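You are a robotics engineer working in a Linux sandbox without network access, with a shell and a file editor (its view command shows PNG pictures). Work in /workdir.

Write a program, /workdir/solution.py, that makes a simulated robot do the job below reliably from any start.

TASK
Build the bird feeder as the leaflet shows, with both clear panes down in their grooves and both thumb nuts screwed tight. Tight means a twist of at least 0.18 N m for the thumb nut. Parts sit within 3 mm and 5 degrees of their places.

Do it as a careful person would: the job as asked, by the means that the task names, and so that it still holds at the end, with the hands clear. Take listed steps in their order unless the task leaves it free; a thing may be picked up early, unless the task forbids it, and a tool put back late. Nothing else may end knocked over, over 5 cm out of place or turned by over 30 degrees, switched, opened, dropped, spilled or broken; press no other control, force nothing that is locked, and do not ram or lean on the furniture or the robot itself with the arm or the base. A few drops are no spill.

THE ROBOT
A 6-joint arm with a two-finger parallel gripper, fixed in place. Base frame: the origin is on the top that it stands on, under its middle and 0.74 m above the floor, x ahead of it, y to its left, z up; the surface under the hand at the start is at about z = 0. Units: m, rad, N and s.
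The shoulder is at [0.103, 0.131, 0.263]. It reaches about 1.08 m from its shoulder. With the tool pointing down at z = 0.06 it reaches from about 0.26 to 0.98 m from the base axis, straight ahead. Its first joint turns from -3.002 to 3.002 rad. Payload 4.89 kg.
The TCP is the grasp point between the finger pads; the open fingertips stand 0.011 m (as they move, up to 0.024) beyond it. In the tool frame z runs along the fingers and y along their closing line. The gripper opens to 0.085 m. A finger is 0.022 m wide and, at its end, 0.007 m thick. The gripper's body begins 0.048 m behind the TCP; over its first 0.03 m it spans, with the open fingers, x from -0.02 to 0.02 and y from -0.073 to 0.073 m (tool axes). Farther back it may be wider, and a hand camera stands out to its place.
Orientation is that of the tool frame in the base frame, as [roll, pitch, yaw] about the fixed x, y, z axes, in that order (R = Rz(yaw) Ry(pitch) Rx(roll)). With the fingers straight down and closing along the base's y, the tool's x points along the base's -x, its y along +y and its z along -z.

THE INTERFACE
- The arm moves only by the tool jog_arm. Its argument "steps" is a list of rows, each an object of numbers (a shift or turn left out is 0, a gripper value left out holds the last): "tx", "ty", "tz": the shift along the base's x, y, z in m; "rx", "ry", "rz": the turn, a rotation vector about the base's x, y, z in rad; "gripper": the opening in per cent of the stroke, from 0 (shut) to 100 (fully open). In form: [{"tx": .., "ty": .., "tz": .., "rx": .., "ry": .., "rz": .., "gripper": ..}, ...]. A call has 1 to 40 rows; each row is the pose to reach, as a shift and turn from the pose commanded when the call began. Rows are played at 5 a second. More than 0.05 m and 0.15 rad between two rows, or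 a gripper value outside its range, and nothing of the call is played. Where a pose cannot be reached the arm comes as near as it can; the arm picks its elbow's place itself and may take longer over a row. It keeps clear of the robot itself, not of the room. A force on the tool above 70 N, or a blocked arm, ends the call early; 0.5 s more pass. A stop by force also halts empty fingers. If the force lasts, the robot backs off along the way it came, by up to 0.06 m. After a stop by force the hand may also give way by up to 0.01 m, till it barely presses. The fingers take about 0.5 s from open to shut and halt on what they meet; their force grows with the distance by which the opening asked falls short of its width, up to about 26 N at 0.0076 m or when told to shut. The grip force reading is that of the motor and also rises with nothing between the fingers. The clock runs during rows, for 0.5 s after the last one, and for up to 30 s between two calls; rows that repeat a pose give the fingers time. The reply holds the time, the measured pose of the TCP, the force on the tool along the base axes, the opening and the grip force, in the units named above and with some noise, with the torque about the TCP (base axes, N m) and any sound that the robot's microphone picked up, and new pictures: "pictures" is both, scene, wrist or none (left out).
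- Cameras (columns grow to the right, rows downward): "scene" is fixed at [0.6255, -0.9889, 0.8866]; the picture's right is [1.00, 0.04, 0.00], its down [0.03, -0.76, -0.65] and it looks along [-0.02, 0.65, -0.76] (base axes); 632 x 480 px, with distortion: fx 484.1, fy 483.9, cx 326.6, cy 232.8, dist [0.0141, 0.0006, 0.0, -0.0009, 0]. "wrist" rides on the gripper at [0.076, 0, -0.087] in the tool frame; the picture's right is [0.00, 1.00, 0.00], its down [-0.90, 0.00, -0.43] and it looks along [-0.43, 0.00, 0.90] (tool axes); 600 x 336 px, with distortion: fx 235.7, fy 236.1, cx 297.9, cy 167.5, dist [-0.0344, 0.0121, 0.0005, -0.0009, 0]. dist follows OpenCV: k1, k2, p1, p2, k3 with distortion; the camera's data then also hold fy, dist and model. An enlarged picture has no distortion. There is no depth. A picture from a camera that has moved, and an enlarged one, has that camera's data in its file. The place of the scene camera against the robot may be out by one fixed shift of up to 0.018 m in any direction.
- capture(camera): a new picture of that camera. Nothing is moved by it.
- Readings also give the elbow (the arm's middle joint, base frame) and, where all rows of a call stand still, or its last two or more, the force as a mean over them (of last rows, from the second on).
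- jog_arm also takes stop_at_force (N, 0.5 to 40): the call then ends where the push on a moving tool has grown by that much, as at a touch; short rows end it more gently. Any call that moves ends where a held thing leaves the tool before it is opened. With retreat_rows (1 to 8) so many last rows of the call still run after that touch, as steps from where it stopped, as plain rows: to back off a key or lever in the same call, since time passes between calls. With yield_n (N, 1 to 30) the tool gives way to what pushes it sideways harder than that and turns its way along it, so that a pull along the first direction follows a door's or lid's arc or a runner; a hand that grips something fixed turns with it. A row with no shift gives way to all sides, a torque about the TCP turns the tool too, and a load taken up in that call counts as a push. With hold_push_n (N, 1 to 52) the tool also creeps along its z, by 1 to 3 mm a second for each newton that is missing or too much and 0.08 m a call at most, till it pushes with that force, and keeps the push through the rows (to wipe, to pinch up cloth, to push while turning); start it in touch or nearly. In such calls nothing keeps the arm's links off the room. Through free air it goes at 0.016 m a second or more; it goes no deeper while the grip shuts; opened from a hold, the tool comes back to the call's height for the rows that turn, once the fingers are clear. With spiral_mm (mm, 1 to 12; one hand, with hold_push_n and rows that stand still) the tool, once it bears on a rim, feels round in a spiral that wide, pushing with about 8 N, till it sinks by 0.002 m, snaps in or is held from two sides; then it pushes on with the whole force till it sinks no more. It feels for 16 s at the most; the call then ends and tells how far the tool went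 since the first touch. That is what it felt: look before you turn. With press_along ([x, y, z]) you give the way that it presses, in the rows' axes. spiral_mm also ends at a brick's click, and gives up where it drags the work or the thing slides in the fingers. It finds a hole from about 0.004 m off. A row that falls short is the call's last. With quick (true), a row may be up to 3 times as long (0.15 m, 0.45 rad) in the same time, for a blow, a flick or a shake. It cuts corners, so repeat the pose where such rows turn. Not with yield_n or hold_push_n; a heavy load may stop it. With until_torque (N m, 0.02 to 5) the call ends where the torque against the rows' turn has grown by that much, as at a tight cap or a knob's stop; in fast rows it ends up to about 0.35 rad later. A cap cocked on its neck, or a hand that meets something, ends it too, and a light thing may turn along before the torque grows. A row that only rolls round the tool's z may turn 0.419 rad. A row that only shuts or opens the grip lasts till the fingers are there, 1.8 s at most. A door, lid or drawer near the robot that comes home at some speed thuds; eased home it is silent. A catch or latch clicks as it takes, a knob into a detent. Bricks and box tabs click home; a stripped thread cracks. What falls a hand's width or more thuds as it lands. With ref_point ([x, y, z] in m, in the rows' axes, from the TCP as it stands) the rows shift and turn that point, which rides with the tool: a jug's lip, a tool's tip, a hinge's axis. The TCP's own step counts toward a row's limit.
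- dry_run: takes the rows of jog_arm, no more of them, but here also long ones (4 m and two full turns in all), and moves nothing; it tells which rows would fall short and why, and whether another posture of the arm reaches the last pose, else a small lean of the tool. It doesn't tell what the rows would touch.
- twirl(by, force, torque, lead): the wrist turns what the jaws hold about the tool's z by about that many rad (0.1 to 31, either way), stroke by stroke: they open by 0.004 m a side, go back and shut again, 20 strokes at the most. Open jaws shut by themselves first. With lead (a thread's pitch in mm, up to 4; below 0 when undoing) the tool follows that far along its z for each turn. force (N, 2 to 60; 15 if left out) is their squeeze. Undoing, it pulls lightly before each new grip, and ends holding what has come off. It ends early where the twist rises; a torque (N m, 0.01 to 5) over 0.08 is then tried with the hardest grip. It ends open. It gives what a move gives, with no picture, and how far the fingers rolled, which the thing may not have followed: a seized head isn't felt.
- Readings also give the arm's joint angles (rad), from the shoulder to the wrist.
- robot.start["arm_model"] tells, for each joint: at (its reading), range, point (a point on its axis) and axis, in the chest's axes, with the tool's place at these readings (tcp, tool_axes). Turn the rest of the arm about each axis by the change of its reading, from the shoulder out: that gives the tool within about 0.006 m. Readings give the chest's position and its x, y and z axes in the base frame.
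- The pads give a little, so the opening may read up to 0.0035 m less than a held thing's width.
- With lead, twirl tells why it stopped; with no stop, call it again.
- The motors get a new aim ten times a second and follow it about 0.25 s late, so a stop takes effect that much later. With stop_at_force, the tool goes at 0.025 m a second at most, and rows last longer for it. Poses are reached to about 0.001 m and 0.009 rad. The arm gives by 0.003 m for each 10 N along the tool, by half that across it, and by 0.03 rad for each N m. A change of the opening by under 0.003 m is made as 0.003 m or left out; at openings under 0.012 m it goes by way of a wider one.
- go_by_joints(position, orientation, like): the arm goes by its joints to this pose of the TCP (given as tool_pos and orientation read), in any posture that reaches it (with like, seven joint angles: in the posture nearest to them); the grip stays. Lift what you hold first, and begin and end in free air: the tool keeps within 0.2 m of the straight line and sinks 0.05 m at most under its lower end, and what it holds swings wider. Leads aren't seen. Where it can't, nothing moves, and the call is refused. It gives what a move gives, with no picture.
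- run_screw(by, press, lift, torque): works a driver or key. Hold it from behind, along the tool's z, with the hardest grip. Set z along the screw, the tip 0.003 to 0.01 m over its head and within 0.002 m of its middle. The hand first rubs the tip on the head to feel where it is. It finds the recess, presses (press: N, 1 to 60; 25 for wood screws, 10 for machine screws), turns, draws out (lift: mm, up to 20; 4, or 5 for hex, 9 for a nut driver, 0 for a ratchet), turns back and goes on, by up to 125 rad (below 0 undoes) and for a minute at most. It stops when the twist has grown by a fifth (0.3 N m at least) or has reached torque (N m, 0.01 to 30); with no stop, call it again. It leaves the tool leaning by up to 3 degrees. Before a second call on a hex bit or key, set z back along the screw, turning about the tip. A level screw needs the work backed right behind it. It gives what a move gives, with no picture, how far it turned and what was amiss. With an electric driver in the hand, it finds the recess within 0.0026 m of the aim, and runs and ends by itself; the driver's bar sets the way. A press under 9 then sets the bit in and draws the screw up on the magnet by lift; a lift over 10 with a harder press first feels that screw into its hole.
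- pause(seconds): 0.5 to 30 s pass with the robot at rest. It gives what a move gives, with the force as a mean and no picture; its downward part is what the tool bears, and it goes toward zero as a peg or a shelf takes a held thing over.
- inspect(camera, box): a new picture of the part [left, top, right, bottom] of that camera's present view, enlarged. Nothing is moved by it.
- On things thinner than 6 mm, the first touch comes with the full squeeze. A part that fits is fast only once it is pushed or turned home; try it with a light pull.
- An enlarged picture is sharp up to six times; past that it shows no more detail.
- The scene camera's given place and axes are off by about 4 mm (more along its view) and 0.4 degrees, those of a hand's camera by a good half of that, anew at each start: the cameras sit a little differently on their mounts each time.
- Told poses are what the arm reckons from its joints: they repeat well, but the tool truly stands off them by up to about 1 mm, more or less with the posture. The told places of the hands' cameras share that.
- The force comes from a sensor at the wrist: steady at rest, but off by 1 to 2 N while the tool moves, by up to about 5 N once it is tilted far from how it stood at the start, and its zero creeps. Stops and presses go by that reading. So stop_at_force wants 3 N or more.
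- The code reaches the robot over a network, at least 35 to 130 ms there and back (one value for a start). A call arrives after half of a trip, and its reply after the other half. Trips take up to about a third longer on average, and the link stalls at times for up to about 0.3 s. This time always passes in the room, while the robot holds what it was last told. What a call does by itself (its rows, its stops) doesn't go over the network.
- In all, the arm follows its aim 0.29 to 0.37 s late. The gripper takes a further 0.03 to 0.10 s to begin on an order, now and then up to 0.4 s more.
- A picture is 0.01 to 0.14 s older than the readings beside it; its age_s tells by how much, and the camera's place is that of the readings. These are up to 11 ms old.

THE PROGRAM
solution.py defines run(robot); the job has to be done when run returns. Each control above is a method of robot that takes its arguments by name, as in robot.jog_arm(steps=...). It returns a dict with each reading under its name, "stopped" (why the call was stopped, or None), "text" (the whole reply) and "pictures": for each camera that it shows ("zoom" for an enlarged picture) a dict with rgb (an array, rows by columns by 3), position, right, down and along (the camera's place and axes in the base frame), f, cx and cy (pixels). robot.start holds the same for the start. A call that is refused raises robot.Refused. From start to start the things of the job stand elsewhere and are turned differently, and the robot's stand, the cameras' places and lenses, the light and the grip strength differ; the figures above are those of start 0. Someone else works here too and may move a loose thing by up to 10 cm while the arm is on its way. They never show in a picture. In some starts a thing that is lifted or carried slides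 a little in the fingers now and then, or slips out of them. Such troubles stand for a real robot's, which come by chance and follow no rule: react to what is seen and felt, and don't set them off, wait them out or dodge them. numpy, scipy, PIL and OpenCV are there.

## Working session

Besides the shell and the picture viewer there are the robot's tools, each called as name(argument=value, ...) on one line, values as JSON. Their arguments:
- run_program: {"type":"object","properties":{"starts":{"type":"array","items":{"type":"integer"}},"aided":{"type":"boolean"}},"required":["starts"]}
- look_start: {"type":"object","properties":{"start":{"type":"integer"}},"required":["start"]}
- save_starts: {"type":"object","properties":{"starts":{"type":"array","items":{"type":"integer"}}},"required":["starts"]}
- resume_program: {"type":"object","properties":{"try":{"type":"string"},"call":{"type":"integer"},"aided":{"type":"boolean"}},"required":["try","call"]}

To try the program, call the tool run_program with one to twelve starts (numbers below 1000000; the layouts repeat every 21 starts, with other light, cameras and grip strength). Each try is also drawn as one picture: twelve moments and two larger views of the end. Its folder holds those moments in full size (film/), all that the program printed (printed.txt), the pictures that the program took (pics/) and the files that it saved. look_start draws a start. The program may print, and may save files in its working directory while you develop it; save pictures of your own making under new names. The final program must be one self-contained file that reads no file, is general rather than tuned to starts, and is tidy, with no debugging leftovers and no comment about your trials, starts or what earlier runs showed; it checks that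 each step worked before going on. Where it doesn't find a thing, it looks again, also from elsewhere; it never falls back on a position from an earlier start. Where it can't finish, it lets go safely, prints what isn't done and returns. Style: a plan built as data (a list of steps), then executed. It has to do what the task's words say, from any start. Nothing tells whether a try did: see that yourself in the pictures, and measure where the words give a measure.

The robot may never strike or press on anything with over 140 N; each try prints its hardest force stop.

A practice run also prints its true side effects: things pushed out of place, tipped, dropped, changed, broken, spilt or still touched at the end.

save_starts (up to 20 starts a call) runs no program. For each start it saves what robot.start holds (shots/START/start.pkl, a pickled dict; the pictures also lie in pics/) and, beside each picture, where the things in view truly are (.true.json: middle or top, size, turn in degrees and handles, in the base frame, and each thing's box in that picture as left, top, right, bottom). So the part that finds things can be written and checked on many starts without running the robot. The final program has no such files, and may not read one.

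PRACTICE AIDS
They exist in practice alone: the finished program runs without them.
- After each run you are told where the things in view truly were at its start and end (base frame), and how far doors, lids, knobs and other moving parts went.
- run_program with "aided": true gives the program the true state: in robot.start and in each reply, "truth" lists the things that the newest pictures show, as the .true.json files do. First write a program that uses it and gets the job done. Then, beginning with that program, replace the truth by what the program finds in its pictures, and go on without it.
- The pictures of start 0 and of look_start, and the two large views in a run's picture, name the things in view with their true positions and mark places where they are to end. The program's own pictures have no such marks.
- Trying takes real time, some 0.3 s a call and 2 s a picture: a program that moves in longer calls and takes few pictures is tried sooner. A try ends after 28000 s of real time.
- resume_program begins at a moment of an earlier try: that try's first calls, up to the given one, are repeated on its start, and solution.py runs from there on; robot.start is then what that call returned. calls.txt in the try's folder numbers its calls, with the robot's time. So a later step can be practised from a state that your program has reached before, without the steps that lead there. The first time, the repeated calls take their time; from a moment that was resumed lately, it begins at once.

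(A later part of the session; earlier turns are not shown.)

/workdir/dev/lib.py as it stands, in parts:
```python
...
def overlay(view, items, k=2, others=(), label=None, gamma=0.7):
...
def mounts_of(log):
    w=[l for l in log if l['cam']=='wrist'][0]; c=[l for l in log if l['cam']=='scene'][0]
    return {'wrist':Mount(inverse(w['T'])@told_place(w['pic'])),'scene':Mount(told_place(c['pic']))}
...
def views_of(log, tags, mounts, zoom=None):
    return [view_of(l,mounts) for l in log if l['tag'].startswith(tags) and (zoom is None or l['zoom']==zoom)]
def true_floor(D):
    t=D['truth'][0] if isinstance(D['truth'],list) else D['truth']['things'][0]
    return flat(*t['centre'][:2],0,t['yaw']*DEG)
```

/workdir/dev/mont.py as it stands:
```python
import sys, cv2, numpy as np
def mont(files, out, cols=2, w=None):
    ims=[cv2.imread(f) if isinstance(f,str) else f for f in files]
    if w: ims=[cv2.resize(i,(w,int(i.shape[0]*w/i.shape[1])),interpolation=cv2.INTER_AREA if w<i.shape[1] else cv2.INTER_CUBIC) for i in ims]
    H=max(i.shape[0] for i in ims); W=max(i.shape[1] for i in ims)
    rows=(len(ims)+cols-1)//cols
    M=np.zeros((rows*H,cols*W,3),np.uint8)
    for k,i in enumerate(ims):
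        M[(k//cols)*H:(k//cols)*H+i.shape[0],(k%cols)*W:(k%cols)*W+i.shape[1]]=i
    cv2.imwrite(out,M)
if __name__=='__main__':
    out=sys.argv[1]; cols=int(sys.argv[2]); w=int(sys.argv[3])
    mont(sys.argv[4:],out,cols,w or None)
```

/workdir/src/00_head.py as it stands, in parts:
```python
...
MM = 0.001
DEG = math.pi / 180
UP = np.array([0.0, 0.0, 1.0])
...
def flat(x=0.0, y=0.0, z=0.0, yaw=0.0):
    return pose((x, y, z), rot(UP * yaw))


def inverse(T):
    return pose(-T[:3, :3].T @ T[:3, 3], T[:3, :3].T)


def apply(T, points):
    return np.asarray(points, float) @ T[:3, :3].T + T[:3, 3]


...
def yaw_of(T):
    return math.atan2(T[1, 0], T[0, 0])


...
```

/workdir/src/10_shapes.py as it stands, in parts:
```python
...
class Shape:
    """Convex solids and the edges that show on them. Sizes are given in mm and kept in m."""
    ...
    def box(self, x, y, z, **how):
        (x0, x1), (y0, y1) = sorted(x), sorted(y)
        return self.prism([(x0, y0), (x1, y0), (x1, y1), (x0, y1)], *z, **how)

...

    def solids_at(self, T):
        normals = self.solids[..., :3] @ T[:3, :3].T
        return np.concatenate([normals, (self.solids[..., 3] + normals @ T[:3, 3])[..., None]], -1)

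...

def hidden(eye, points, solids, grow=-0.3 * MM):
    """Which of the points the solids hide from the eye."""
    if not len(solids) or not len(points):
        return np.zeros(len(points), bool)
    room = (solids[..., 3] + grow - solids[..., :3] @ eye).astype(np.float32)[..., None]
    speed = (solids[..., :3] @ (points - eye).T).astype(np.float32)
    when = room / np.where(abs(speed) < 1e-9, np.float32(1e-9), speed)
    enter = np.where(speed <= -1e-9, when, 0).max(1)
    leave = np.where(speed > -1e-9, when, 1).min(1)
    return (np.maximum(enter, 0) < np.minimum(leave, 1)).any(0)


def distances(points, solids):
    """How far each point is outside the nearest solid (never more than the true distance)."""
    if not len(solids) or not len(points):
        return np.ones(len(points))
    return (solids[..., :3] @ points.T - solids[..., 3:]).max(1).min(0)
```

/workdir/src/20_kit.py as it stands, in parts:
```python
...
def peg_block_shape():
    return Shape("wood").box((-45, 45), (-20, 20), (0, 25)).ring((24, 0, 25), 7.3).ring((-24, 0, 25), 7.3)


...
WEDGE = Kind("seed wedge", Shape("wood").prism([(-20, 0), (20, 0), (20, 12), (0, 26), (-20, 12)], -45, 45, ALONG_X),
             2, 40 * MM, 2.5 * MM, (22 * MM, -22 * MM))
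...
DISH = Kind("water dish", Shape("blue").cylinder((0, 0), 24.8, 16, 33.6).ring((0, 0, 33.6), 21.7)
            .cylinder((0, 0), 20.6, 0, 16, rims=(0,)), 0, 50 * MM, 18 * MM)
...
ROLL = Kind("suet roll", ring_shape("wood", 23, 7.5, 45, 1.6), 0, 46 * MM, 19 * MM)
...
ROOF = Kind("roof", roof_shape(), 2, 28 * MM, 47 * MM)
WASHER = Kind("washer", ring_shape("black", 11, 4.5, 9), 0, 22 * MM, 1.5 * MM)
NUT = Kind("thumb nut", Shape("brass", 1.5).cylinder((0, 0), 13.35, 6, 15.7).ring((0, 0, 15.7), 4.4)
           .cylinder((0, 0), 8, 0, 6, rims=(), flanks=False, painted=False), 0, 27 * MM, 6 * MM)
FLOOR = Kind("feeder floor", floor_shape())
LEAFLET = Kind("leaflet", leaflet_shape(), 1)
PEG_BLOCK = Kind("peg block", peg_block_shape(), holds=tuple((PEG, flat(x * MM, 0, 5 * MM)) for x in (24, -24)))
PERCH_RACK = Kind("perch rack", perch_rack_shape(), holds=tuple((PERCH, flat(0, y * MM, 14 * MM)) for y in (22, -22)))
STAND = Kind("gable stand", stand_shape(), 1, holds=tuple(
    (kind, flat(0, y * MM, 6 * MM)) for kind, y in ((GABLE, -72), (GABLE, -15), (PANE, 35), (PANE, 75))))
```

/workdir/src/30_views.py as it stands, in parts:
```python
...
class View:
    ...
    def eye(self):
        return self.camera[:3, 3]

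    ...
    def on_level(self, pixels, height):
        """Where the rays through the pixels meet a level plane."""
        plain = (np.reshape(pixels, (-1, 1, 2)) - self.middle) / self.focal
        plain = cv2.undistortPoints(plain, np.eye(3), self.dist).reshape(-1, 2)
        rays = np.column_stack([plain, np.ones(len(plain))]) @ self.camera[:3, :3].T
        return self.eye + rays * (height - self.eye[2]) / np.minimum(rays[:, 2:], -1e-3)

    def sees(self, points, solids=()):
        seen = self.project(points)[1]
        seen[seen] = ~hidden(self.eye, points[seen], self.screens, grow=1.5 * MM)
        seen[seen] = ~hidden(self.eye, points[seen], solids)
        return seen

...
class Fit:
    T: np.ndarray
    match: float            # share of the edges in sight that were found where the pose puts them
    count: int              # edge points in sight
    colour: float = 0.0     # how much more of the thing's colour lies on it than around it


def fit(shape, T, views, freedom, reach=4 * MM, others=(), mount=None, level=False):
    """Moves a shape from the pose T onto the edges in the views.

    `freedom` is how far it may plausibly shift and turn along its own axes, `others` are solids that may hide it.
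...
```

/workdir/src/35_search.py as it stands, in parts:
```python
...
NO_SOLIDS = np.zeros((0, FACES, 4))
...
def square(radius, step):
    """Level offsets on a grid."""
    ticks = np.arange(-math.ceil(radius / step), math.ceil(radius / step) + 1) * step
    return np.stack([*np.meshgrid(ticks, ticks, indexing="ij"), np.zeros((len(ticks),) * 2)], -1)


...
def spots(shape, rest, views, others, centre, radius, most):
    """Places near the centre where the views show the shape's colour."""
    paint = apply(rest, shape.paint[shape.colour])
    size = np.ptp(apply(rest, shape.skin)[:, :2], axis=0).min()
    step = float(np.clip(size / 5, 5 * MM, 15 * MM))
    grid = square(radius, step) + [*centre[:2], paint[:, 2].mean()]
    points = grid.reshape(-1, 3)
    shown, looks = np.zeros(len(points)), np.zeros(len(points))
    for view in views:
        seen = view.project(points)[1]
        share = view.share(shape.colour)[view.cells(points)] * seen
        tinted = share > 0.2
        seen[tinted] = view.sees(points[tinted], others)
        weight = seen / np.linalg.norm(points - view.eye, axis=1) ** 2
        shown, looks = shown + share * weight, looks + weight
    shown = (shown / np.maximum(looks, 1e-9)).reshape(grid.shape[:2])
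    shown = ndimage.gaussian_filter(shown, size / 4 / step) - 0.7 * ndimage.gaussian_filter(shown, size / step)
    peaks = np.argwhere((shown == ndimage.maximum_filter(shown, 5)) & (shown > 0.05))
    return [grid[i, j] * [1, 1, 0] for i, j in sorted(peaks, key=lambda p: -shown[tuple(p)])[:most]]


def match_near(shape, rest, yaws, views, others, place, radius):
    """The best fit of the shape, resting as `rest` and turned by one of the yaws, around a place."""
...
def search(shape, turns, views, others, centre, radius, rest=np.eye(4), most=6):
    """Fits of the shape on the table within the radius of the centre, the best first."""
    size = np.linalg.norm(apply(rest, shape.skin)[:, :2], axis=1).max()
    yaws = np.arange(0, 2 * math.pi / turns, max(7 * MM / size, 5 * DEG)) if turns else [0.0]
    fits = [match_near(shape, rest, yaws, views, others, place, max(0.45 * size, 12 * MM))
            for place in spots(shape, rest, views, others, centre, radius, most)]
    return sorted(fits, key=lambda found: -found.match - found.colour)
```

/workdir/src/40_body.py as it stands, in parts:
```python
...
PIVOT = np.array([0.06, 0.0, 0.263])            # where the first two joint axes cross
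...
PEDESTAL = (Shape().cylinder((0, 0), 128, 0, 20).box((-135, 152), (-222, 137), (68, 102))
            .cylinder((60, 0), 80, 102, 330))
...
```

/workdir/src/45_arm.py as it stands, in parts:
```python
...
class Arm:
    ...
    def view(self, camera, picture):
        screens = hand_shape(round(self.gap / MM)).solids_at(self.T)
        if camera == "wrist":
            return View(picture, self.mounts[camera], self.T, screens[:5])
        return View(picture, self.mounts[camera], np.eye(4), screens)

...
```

View /workdir/pics/m1.png

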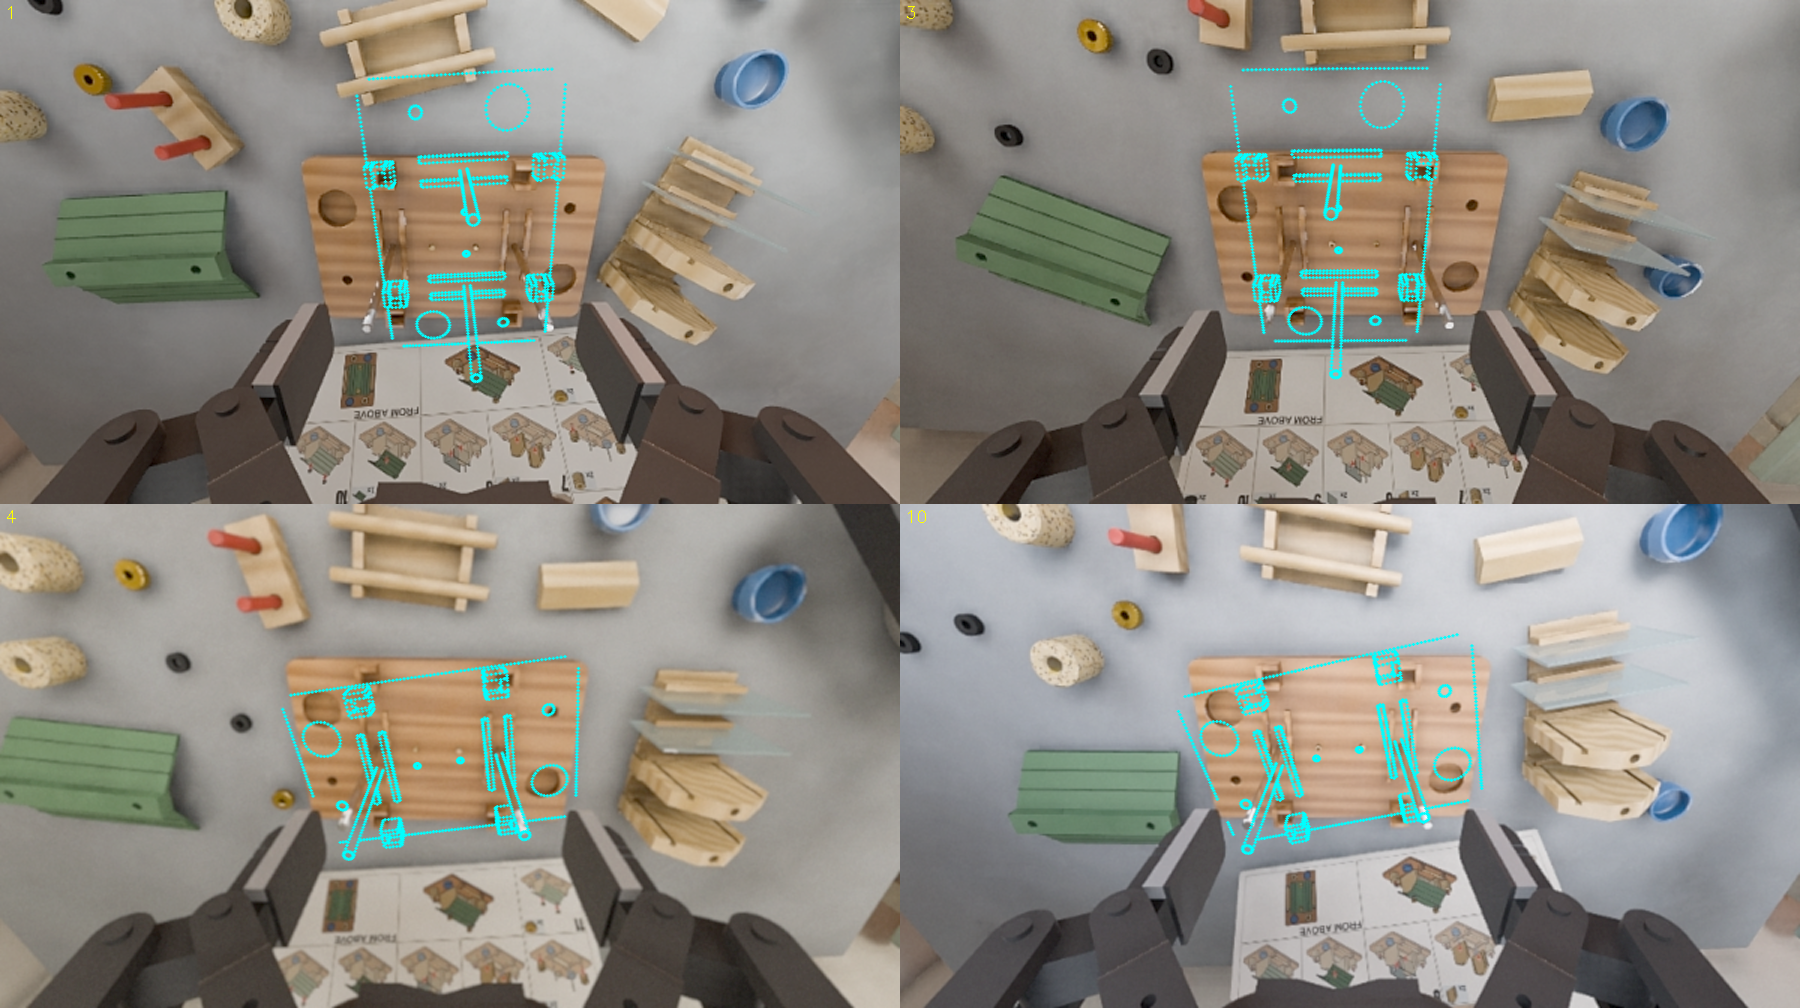

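```bash
cd /workdir; python3 - <<'E'
p='src/35_search.py'; s=open(p).read()
s=s.replace("    grid = square(radius, step) + [*centre[:2], paint[:, 2].mean()]","    grid = square(radius + size, step) + [*centre[:2], paint[:, 2].mean()]")
s=s.replace("""    peaks = np.argwhere((shown == ndimage.maximum_filter(shown, 5)) & (shown > 0.05))
""","""    within = np.linalg.norm(grid[..., :2] - centre[:2], axis=-1) < radius + size / 2
    peaks = np.argwhere((shown == ndimage.maximum_filter(shown, 5)) & (shown > 0.05) & within)
""")
s=s.replace("return sorted(fits, key=lambda found: -found.match - found.colour)","return sorted(fits, key=lambda found: -found.score)")
open(p,'w').write(s)
p='src/30_views.py'; s=open(p).read()
s=s.replace("""lies on it than around it
""","""lies on it than around it

    @property
    def score(self):
        return self.match + self.colour
""")
open(p,'w').write(s)
E
cat > src/50_bench.py <<'E'


# ---------------------------------------------------------------- what stands where

@dataclass(eq=False)
class Thing:
    kind: Kind
    local: np.ndarray           # its pose on its carrier
    carrier: "Thing" = None     # the holder or the feeder floor that it moves with; None on the table

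    @property
    def T(self):
        return self.carrier.T @ self.local if self.carrier else self.local

    @property
    def place(self):
        return self.T[:3, 3]

    def put(self, T, carrier=None):
        self.local, self.carrier = inverse(carrier.T) @ T if carrier else T, carrier


def filled(kind):
    """The shape of a kind together with what it holds."""
    shape = Shape(kind.shape.colour).add(kind.shape, np.eye(4))
    for part, T in kind.holds:
        shape.add(part.shape, T)
    return shape


class Bench:
    """All that has been found on the table."""

    def __init__(self):
        self.things = []

    def add(self, kind, T):
        thing = Thing(kind, T)
        self.things += [thing] + [Thing(part, local, thing) for part, local in kind.holds]
        return thing

    def all(self, kind):
        return [thing for thing in self.things if thing.kind is kind]

    def load(self, carrier):
        return [thing for thing in self.things if thing.carrier is carrier]

    def solids(self, without=()):
        return np.concatenate([PEDESTAL.solids] + [thing.kind.shape.solids_at(thing.T)
                                                   for thing in self.things if thing not in without])

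    def room(self, points, radii=0.0, without=(), far=0.03):
        """How far balls around the points keep from the table and from everything on it, up to `far`."""
        radii = np.broadcast_to(radii, len(points))
        least = min(far, np.min(points[:, 2] - radii))
        shapes = [(PEDESTAL, np.eye(4))] + [(t.kind.shape, t.T) for t in self.things if t not in without]
        for shape, T in shapes:
            local = apply(inverse(T), points)
            outside = np.maximum(shape.skin.min(0) - local, local - shape.skin.max(0)).max(1)
            near = outside - radii < least
            if near.any():
                gaps = np.maximum(distances(local[near], shape.solids), outside[near])
                least = min(least, np.min(gaps - radii[near]))
        return least
E
cat > dev/d1.py <<'E'
exec(open('/workdir/dev/lib.py').read())
CAL=np.array([10*MM,10*MM,.1*MM,.02*DEG,.02*DEG,3*DEG])
def detect(s,run='010',show=True):
    D=pickle.load(open(f'runs/{run}_start{s}/log.pkl','rb')); log=D['log']; m=mounts_of(log); t0=time.time()
    V=views_of(log,'survey',m,False); Z=views_of(log,'survey',m,True)
    sc=views_of(log,'scene0',m)[0]
    F=search(FLOOR.shape,2,[sc],NO_SOLIDS,sc.on_level(sc.size/2,0)[0],0.6)[0].T
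    f=search(FLOOR.shape,2,V[:1],NO_SOLIDS,F[:3,3],0.1)[0]; m0=f.match
    for r in (8,2): f=fit(FLOOR.shape,f.T,V+Z,CAL,r*MM,mount=m['wrist'])
    F=f.T if f.T[:3,0]@(f.T[:3,3]-PIVOT)>0 else f.T@flat(yaw=math.pi)
    print('start',s,'floor %.2f %.2f'%(m0,f.match),(F[:2,3]-true_floor(D)[:2,3])*1000,m['wrist'].twist*[1e3,1e3,1e3,57.3,57.3,57.3])
    B=Bench(); B.add(FLOOR,F)
    fs=[match_near(LEAFLET.shape,np.eye(4),yaw_of(F)+a+np.arange(-30,31,5)*DEG,V,B.solids(),apply(F@flat(yaw=a),(0,0.18,0)),0.12) for a in (0,math.pi)]
    f=max(fs,key=lambda f:f.match); B.add(LEAFLET,f.T); L=inverse(F)@f.T
    print('  leaflet',[round(x.match,2) for x in fs],L[:2,3]*1000,round(yaw_of(L)/DEG))
    truth=D['truth'] if isinstance(D['truth'],list) else D['truth']['things']
    out=''
    for kind,n in ((ROOF,1),(STAND,1),(PEG_BLOCK,1),(PERCH_RACK,1),(DISH,2),(ROLL,2),(WEDGE,1),(NUT,2),(WASHER,2)):
        t1=time.time(); shape=filled(kind)
        fs=search(shape,kind.turns,V,B.solids(),F[:3,3],0.65,most=6 if n==1 else 10); got=0; txt=[]
        for f in fs:
            free=B.room(apply(f.T,shape.skin)+UP*0.05*0,without=())
            free=distances(apply(f.T,shape.skin),B.solids()).min()>-4*MM
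            if not free: continue
            if got<n: B.add(kind,f.T)
            if got<=n: txt.append(('%.2f+%.2f' if got<n else '| %.2f+%.2f')%(f.match,f.colour))
            got+=1
        out+=' %s: %s;'%(kind.name[-6:],' '.join(txt))
    print(' ',out,'%.0fs'%(time.time()-t0))
    errs=[]
    for t in truth:
        c=[x for x in B.things if x.kind.name.split()[-1]==t['name'].split()[-1]]
        errs.append(min([np.linalg.norm(x.place[:2]-t['centre'][:2]) for x in c]+[9])*1000)
    print('   err',np.round(errs,1))
    pickle.dump(dict(things=[(x.kind.name,x.T) for x in B.things if not x.carrier],twist=m['wrist'].twist),open(f'dev/world{s}.pkl','wb'))
    return B,V
if __name__=='__main__':
    ims=[]
    for s in map(int,sys.argv[2:]):
        B,V=detect(s,sys.argv[1])
        ims+=[overlay(V[i],[(x.kind.shape,x.T) for x in B.things],1.5,B.solids(),label=str(s)) for i in (0,4)]
    mont(ims[:6],'pics/m1.png',2,900)
E
python3 dev/d1.py 010 1 3 4
```

```text
start 1 floor 0.88 0.89 [0.47 0.43] [-3.69  1.22 -0.4   0.09  0.26  0.24]
  leaflet [0.62, 0.32] [  5.61 142.71] 6
   roof: 0.95+0.97;  stand: 0.81+0.90 | 0.34+0.66;  block: 0.44+0.55 | 0.47+0.42; h rack: 0.89+0.90 | 0.37+0.48; r dish: 0.72+0.92 0.58+0.89; t roll: 0.94+0.96 0.48+0.69 | 0.53+0.54;  wedge: 0.98+0.63 | 0.59+0.88; mb nut: 0.53+0.91 0.77+0.42 | 0.61+0.34; washer: 1.00+0.97 0.84+0.83 | 0.41+0.60; 34s
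   err [  0.6   0.5   1.4   0.3 167.5 284.    0.8   1.5   0.5   1.2   0.6 193.5   0.6   1.    1.5   0.9]
start 3 floor 0.89 0.90 [ 0.39 -0.28] [-0.25 -1.15  0.73 -0.12 -0.05 -0.  ]
  leaflet [0.64, 0.35] [  0.49 164.48] 2
   roof: 0.94+1.00;  stand: 0.79+0.87 | 0.37+0.72;  block: 0.49+0.52 | 0.42+0.53; h rack: 0.44+0.57 | 0.38+0.51; r dish: 0.73+0.90 0.56+0.89; t roll: 0.87+0.98 0.35+0.56 | 0.16+0.14;  wedge: ; mb nut: 0.83+0.54 0.70+0.58 | 0.63+0.37; washer: 0.94+1.00 0.86+0.97 | 0.54+0.61; 34s
   err [   0.5    0.3    1.3   65.9  149.4    2.7    0.5    1.1    0.3    1.2   73.4  158.6  132.6    4.1    1.4 9000. ]
start 4 floor 0.73 0.84 [-0.15  0.49] [ 0.61 -0.46 -3.97 -0.02 -0.04 -0.1 ]
  leaflet [0.66, 0.4] [ 16.72 191.64] 5
   roof: 0.89+0.97;  stand: 0.72+0.94 | 0.28+0.71;  block: 0.41+0.50 | 0.43+0.47; h rack: 0.88+0.97 | 0.41+0.64; r dish: 0.67+0.92 0.59+0.81; t roll: 0.88+0.97 0.89+0.92 | 0.42+0.93;  wedge: 0.44+0.87 | 0.60+0.66; mb nut: 0.60+0.84 0.50+0.92 | 0.64+0.55; washer: 0.61+0.89 0.57+0.91 | 0.41+0.48; 44s
   err [  0.5   1.3   0.7   0.7 291.3   0.6   0.9   1.2   0.8   0.9   1.2 277.8   0.2   1.8   1.8 198. ]
```

View /workdir/pics/m1.png

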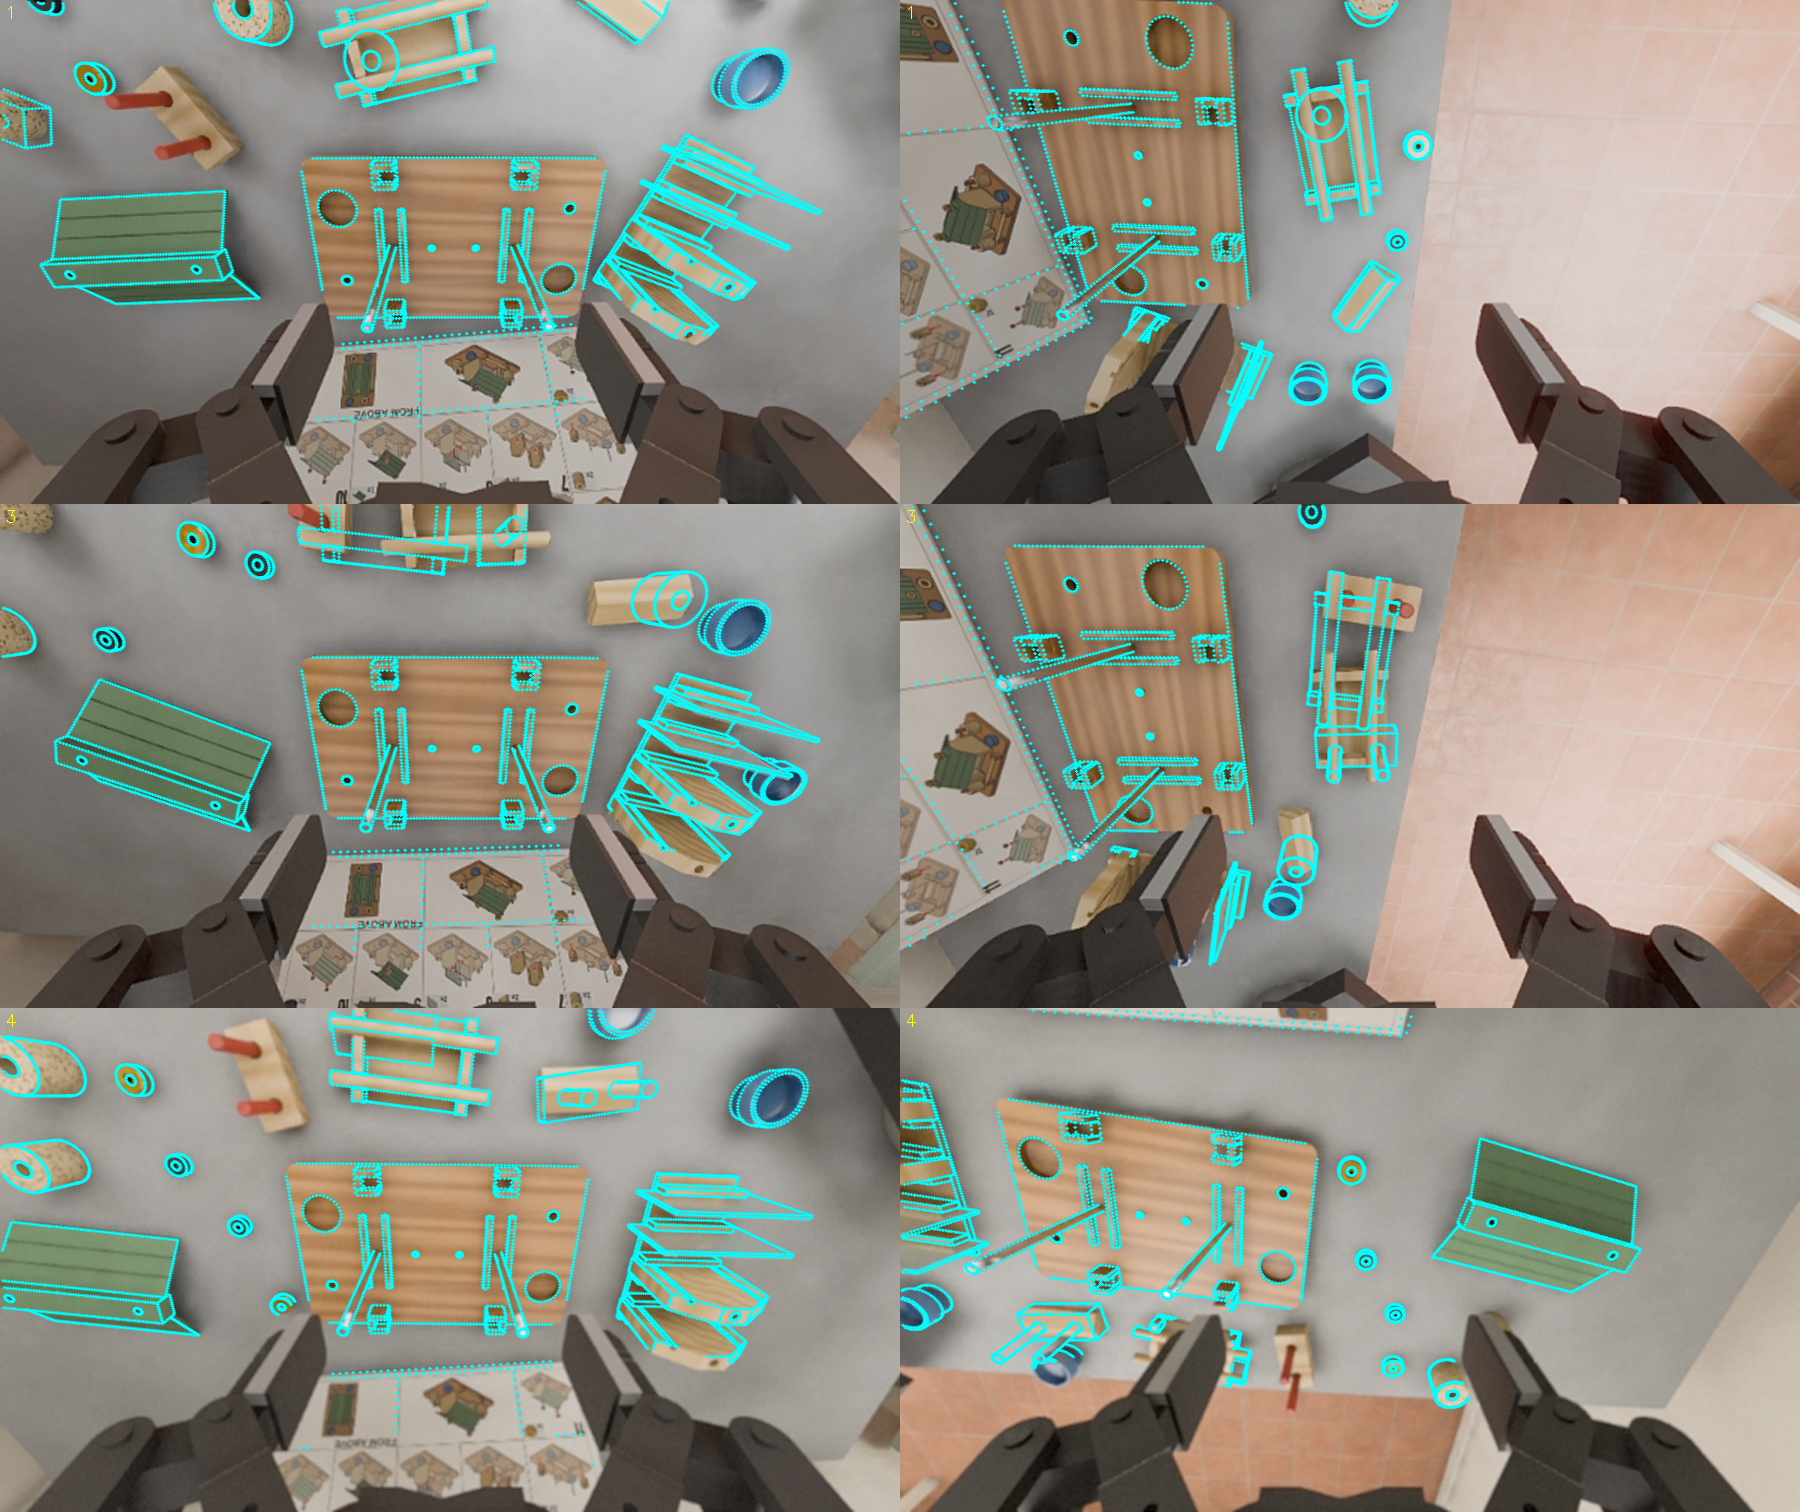

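```bash
cd /workdir; python3 - <<'E'
p='src/10_shapes.py'; s=open(p).read()
a=s.index('def hidden'); b=s.index('def distances')
s=s[:a]+'''def crossed(eye, points, solids, grow):
    """For each solid and point, whether the way from the eye to the point runs through the grown solid."""
    room = (solids[..., 3] + grow - solids[..., :3] @ eye).astype(np.float32)[..., None]
    speed = (solids[..., :3] @ (points - eye).T).astype(np.float32)
    when = room / np.where(abs(speed) < 1e-9, np.float32(1e-9), speed)
    enter = np.where(speed <= -1e-9, when, 0).max(1)
    leave = np.where(speed > -1e-9, when, 1).min(1)
    return np.maximum(enter, 0) < np.minimum(leave, 1)


def hidden(eye, points, solids, grow=-0.3 * MM):
    """Which of the points the solids hide from the eye."""
    if not len(solids) or not len(points):
        return np.zeros(len(points), bool)
    middle = points.mean(0, keepdims=True)
    near = crossed(eye, middle, solids, np.linalg.norm(points - middle, axis=1).max() + max(grow, 0))[:, 0]
    return crossed(eye, points, solids[near], grow).any(0)


'''+s[b:]
s=s.replace('''    def solids_at(self, T):''','''    def footprint(self, T):
        return cv2.convexHull(apply(T, self.skin)[:, :2].astype(np.float32) * 1000)

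    def solids_at(self, T):''')
open(p,'w').write(s)
p='src/35_search.py'; s=open(p).read()
s=s.replace("""        seen[tinted] = view.sees(points[tinted], others)
""","""        behind = view.eye + (points[tinted] - view.eye) * view.eye[2] / (view.eye[2] - points[0, 2])
        seen[tinted] = view.sees(behind, others)
""")
s=s.replace('''    fits = [match_near(shape, rest, yaws, views, others, place, max(0.45 * size, 12 * MM))
''','''    fits = [match_near(shape, rest, yaws, views, others, place, max(0.55 * size, 12 * MM))
''')
open(p,'w').write(s)
p='src/20_kit.py'; s=open(p).read()
s=s.replace('''    return Shape("wood").box((-45, 45), (-20, 20), (0, 25))''','''    return Shape("wood").box((-45, 45), (-20, 20), (0, 25))''')
open(p,'w').write(s)
p='src/50_bench.py'; s=open(p).read()
s=s.replace('''    shape = Shape(kind.shape.colour).add(kind.shape, np.eye(4))
''','''    shape = Shape((kind.holds[0][0] if kind.holds else kind).shape.colour).add(kind.shape, np.eye(4))
''')
s=s.replace('''    def room(self''','''    def vacant(self, shape, T, without=()):
        """Whether the shape at T keeps off the places of the things that stand on the table."""
        own = shape.footprint(T)
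        others = [t.kind.shape.footprint(t.T) for t in self.things if not t.carrier and t not in without]
        return all(cv2.intersectConvexConvex(own, other)[0] < 0.2 * min(map(cv2.contourArea, (own, other)))
                   for other in others)

    def room(self''')
open(p,'w').write(s)
p='dev/d1.py'; s=open(p).read()
s=s.replace("""            free=B.room(apply(f.T,shape.skin)+UP*0.05*0,without=())
            free=distances(apply(f.T,shape.skin),B.solids()).min()>-4*MM
            if not free: continue""","""            if not B.vacant(shape,f.T): continue""")
open(p,'w').write(s)
E
python3 dev/d1.py 010 0 1 2 3 4 > /tmp/o1 & python3 dev/d1.py 010 5 6 8 10 12 > /tmp/o2; wait; cat /tmp/o1 /tmp/o2
```

```text
start 0 floor 0.73 0.91 [ 0.09 -0.29] [ 1.09  0.94 -6.04  0.02  0.05 -0.07]
  leaflet [0.72, 0.36] [-15.49 159.54] 7
   roof: 0.91+0.99;  stand: 0.85+0.93 | 0.31+0.70;  block: 0.97+0.81 | 0.55+-0.01; h rack: 0.91+0.89 | 0.44+0.67; r dish: 0.79+0.82 0.73+0.76; t roll: 0.94+0.96 0.93+0.92 | 0.37+0.59;  wedge: 0.98+0.97 | 0.30+0.24; mb nut: 0.83+0.84 0.68+0.89; washer: 0.94+0.96 0.88+0.98 | 0.55+0.37; 40s
   err [0.3 0.8 1.7 1.  0.1 1.5 0.2 0.9 0.9 1.7 0.8 0.8 1.3 0.7 0.5 0.5]
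start 1 floor 0.88 0.89 [0.47 0.43] [-3.69  1.22 -0.4   0.09  0.26  0.24]
  leaflet [0.62, 0.33] [  5.6  142.71] 6
   roof: 0.96+0.97;  stand: 0.81+0.90 | 0.34+0.66;  block: 0.88+0.88; h rack: 0.89+0.90 | 0.50+0.78; r dish: 0.71+0.92 0.57+0.89; t roll: 0.94+0.96 0.95+0.90 | 0.34+0.45;  wedge: 0.98+0.63 | 0.23+0.73; mb nut: 0.55+0.92 0.76+0.42; washer: 0.98+0.97 0.84+0.83 | 0.58+0.66; 28s
   err [0.6 0.5 1.4 0.3 1.2 1.3 0.8 1.5 0.5 1.2 0.6 0.7 0.6 1.  1.5 0.9]
start 2 floor 0.82 0.84 [ 0.76 -0.14] [-2.22  1.11  1.12 -0.05  0.01 -0.1 ]
  leaflet [0.26, 0.35] [-51.2  -73.14] 170
   roof: 0.84+0.97 | 0.35+0.12;  stand: 0.79+0.95 | 0.42+0.42;  block: 0.49+0.05 | 0.42+0.07; h rack: 0.52+0.73 | 0.42+0.78; r dish: 0.65+0.60; t roll: 0.87+0.95 0.83+0.96 | 0.57+0.55;  wedge: 0.76+0.66 | 0.51+0.65; mb nut: 0.59+0.92 0.57+0.78 | 0.52+0.38; washer: 0.58+0.98 0.54+0.91 | 0.76+0.29; 33s
   err [  0.8   0.6   1.1 823.9 127.2   1.5 228.1   0.4   0.7   1.3 779.6 160.2   1.2   3.6   0.4 791. ]
start 3 floor 0.89 0.90 [ 0.39 -0.28] [-0.26 -1.16  0.73 -0.12 -0.05 -0.  ]
  leaflet [0.64, 0.36] [  0.81 165.78] 3
   roof: 0.94+1.00;  stand: 0.79+0.87 | 0.35+0.72;  block: 0.90+0.84; h rack: 0.91+0.95 | 0.36+0.49; r dish: 0.73+0.90 0.63+0.87; t roll: 0.86+0.98 0.64+0.96 | 0.47+0.72;  wedge: 0.99+0.96 | 0.57+0.07; mb nut: 0.82+0.54 0.70+0.58; washer: 0.94+1.00 0.86+0.97 | 0.58+0.23; 29s
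   err [ 0.5  0.3  1.3  0.7  1.   2.7  0.5  1.1  0.3  1.2  1.   1.  17.5  0.8  1.3  0.3]
start 4 floor 0.73 0.84 [-0.15  0.49] [ 0.61 -0.45 -3.97 -0.02 -0.04 -0.1 ]
  leaflet [0.67, 0.4] [ 16.72 191.64] 5
   roof: 0.89+0.97;  stand: 0.71+0.98 | 0.29+0.72;  block: 0.82+0.80 | 0.34+0.06; h rack: 0.88+0.97 | 0.38+0.60; r dish: 0.67+0.92 0.59+0.81; t roll: 0.89+0.97 0.89+0.92 | 0.37+0.59;  wedge: 0.94+0.99 | 0.00+0.00; mb nut: 0.59+0.84 0.50+0.92; washer: 0.62+0.89 0.57+0.91 | 0.59+0.40; 38s
   err [0.5 1.3 0.8 0.7 1.2 0.6 0.9 1.2 0.8 1.1 1.2 0.8 0.2 1.9 1.8 0.3]
start 5 floor 0.87 0.87 [-0.75  0.23] [-1.47 -0.96 -2.71  0.02  0.3   0.24]
  leaflet [0.73, 0.32] [ 62.96 172.04] -12
   roof: 0.93+0.99;  stand: 0.79+0.89 | 0.35+0.62;  block: 0.87+0.80 | 0.53+0.05; h rack: 0.90+0.96 | 0.28+0.59; r dish: 0.71+0.65 0.61+0.72; t roll: 0.95+0.98 0.92+0.94 | 0.39+0.56;  wedge: 0.99+0.94 | 0.23+0.29; mb nut: 0.62+0.91 0.67+0.61 | 0.00+0.00; washer: 0.71+1.00 0.77+0.92; 38s
   err [0.8 1.1 1.7 0.1 0.9 1.  0.5 1.2 0.6 0.8 0.5 0.7 0.4 0.3 0.  0.7]
start 6 floor 0.76 0.82 [0.1 0.4] [-0.99 -2.08  0.16 -0.21 -0.04  0.04]
  leaflet [0.57, 0.31] [-13.01 199.86] -20
   roof: 0.82+0.97;  stand: 0.72+0.95 | 0.24+0.69;  block: 0.78+0.77; h rack: 0.86+0.92 | 0.44+0.85; r dish: 0.61+0.84 0.53+0.76; t roll: 0.92+0.90 0.71+0.89 | 0.29+0.49;  wedge: 0.93+0.83 | 0.74+0.86; mb nut: 0.47+0.85 0.47+0.80; washer: 0.83+0.75 0.63+0.94 | 0.53+0.37; 35s
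   err [0.4 0.4 0.8 0.3 0.3 0.5 0.5 0.3 0.7 1.2 0.7 0.3 1.1 1.9 0.9 0.4]
start 8 floor 0.82 0.88 [0.76 0.18] [-1.83  0.47 -2.38 -0.25 -0.02  0.03]
  leaflet [0.7, 0.3] [-116.79  174.21] -8
   roof: 0.92+0.99;  stand: 0.81+0.94 | 0.06+0.43;  block: 0.90+0.80 | 0.50+0.07; h rack: 0.87+0.98 | 0.30+0.50; r dish: 0.67+0.92 0.59+0.82; t roll: 0.91+0.97 0.90+0.92 | 0.35+0.41;  wedge: 0.96+0.96 | 0.34+0.12; mb nut: 0.84+0.59 0.58+0.84; washer: 0.83+0.91 0.77+0.97 | 0.66+0.49; 43s
   err [0.8 0.3 1.7 0.9 1.1 0.5 1.  0.4 0.2 1.3 0.2 0.6 0.5 0.8 0.4 0.2]
start 10 floor 0.69 0.88 [-0.21  0.04] [ 1.44 -0.2  -4.39 -0.18 -0.02 -0.1 ]
  leaflet [0.76, 0.28] [-58.34 168.14] 10
   roof: 0.91+0.97;  stand: 0.76+0.98 | 0.22+0.67;  block: 0.94+0.84 | 0.57+0.03; h rack: 0.89+0.97 | 0.26+0.64; r dish: 0.74+0.89 0.60+0.94; t roll: 0.90+0.97 0.85+0.98 | 0.28+0.42;  wedge: 0.96+0.97 | 0.31+0.21; mb nut: 0.63+0.85 0.58+0.88; washer: 0.85+1.00 0.71+0.96 | 0.62+0.62; 39s
   err [0.2 0.1 1.5 0.4 0.5 0.5 2.4 0.6 0.5 1.5 0.  1.3 0.8 0.9 0.6 1.3]
start 12 floor 0.89 0.91 [ 0.41 -0.33] [ 0.05  0.3  -1.11  0.05  0.18  0.37]
  leaflet [0.75, 0.44] [-27.82 164.32] 13
   roof: 0.88+1.00;  stand: 0.82+0.90 | 0.41+0.55;  block: 0.96+0.79 | 0.51+0.01; h rack: 0.91+0.92 | 0.37+0.52; r dish: 0.83+0.96 0.76+0.86; t roll: 0.93+0.95 0.88+0.95 | 0.41+0.58;  wedge: 1.00+0.98 | 0.35+0.28; mb nut: 0.89+0.74 0.82+0.59 | 0.00+0.00; washer: 0.96+0.97 0.93+0.85 | 0.61+0.44; 39s
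   err [0.5 0.8 1.5 1.4 1.  1.3 1.5 0.9 0.4 1.6 1.4 1.7 1.2 0.5 1.3 1.3]
```

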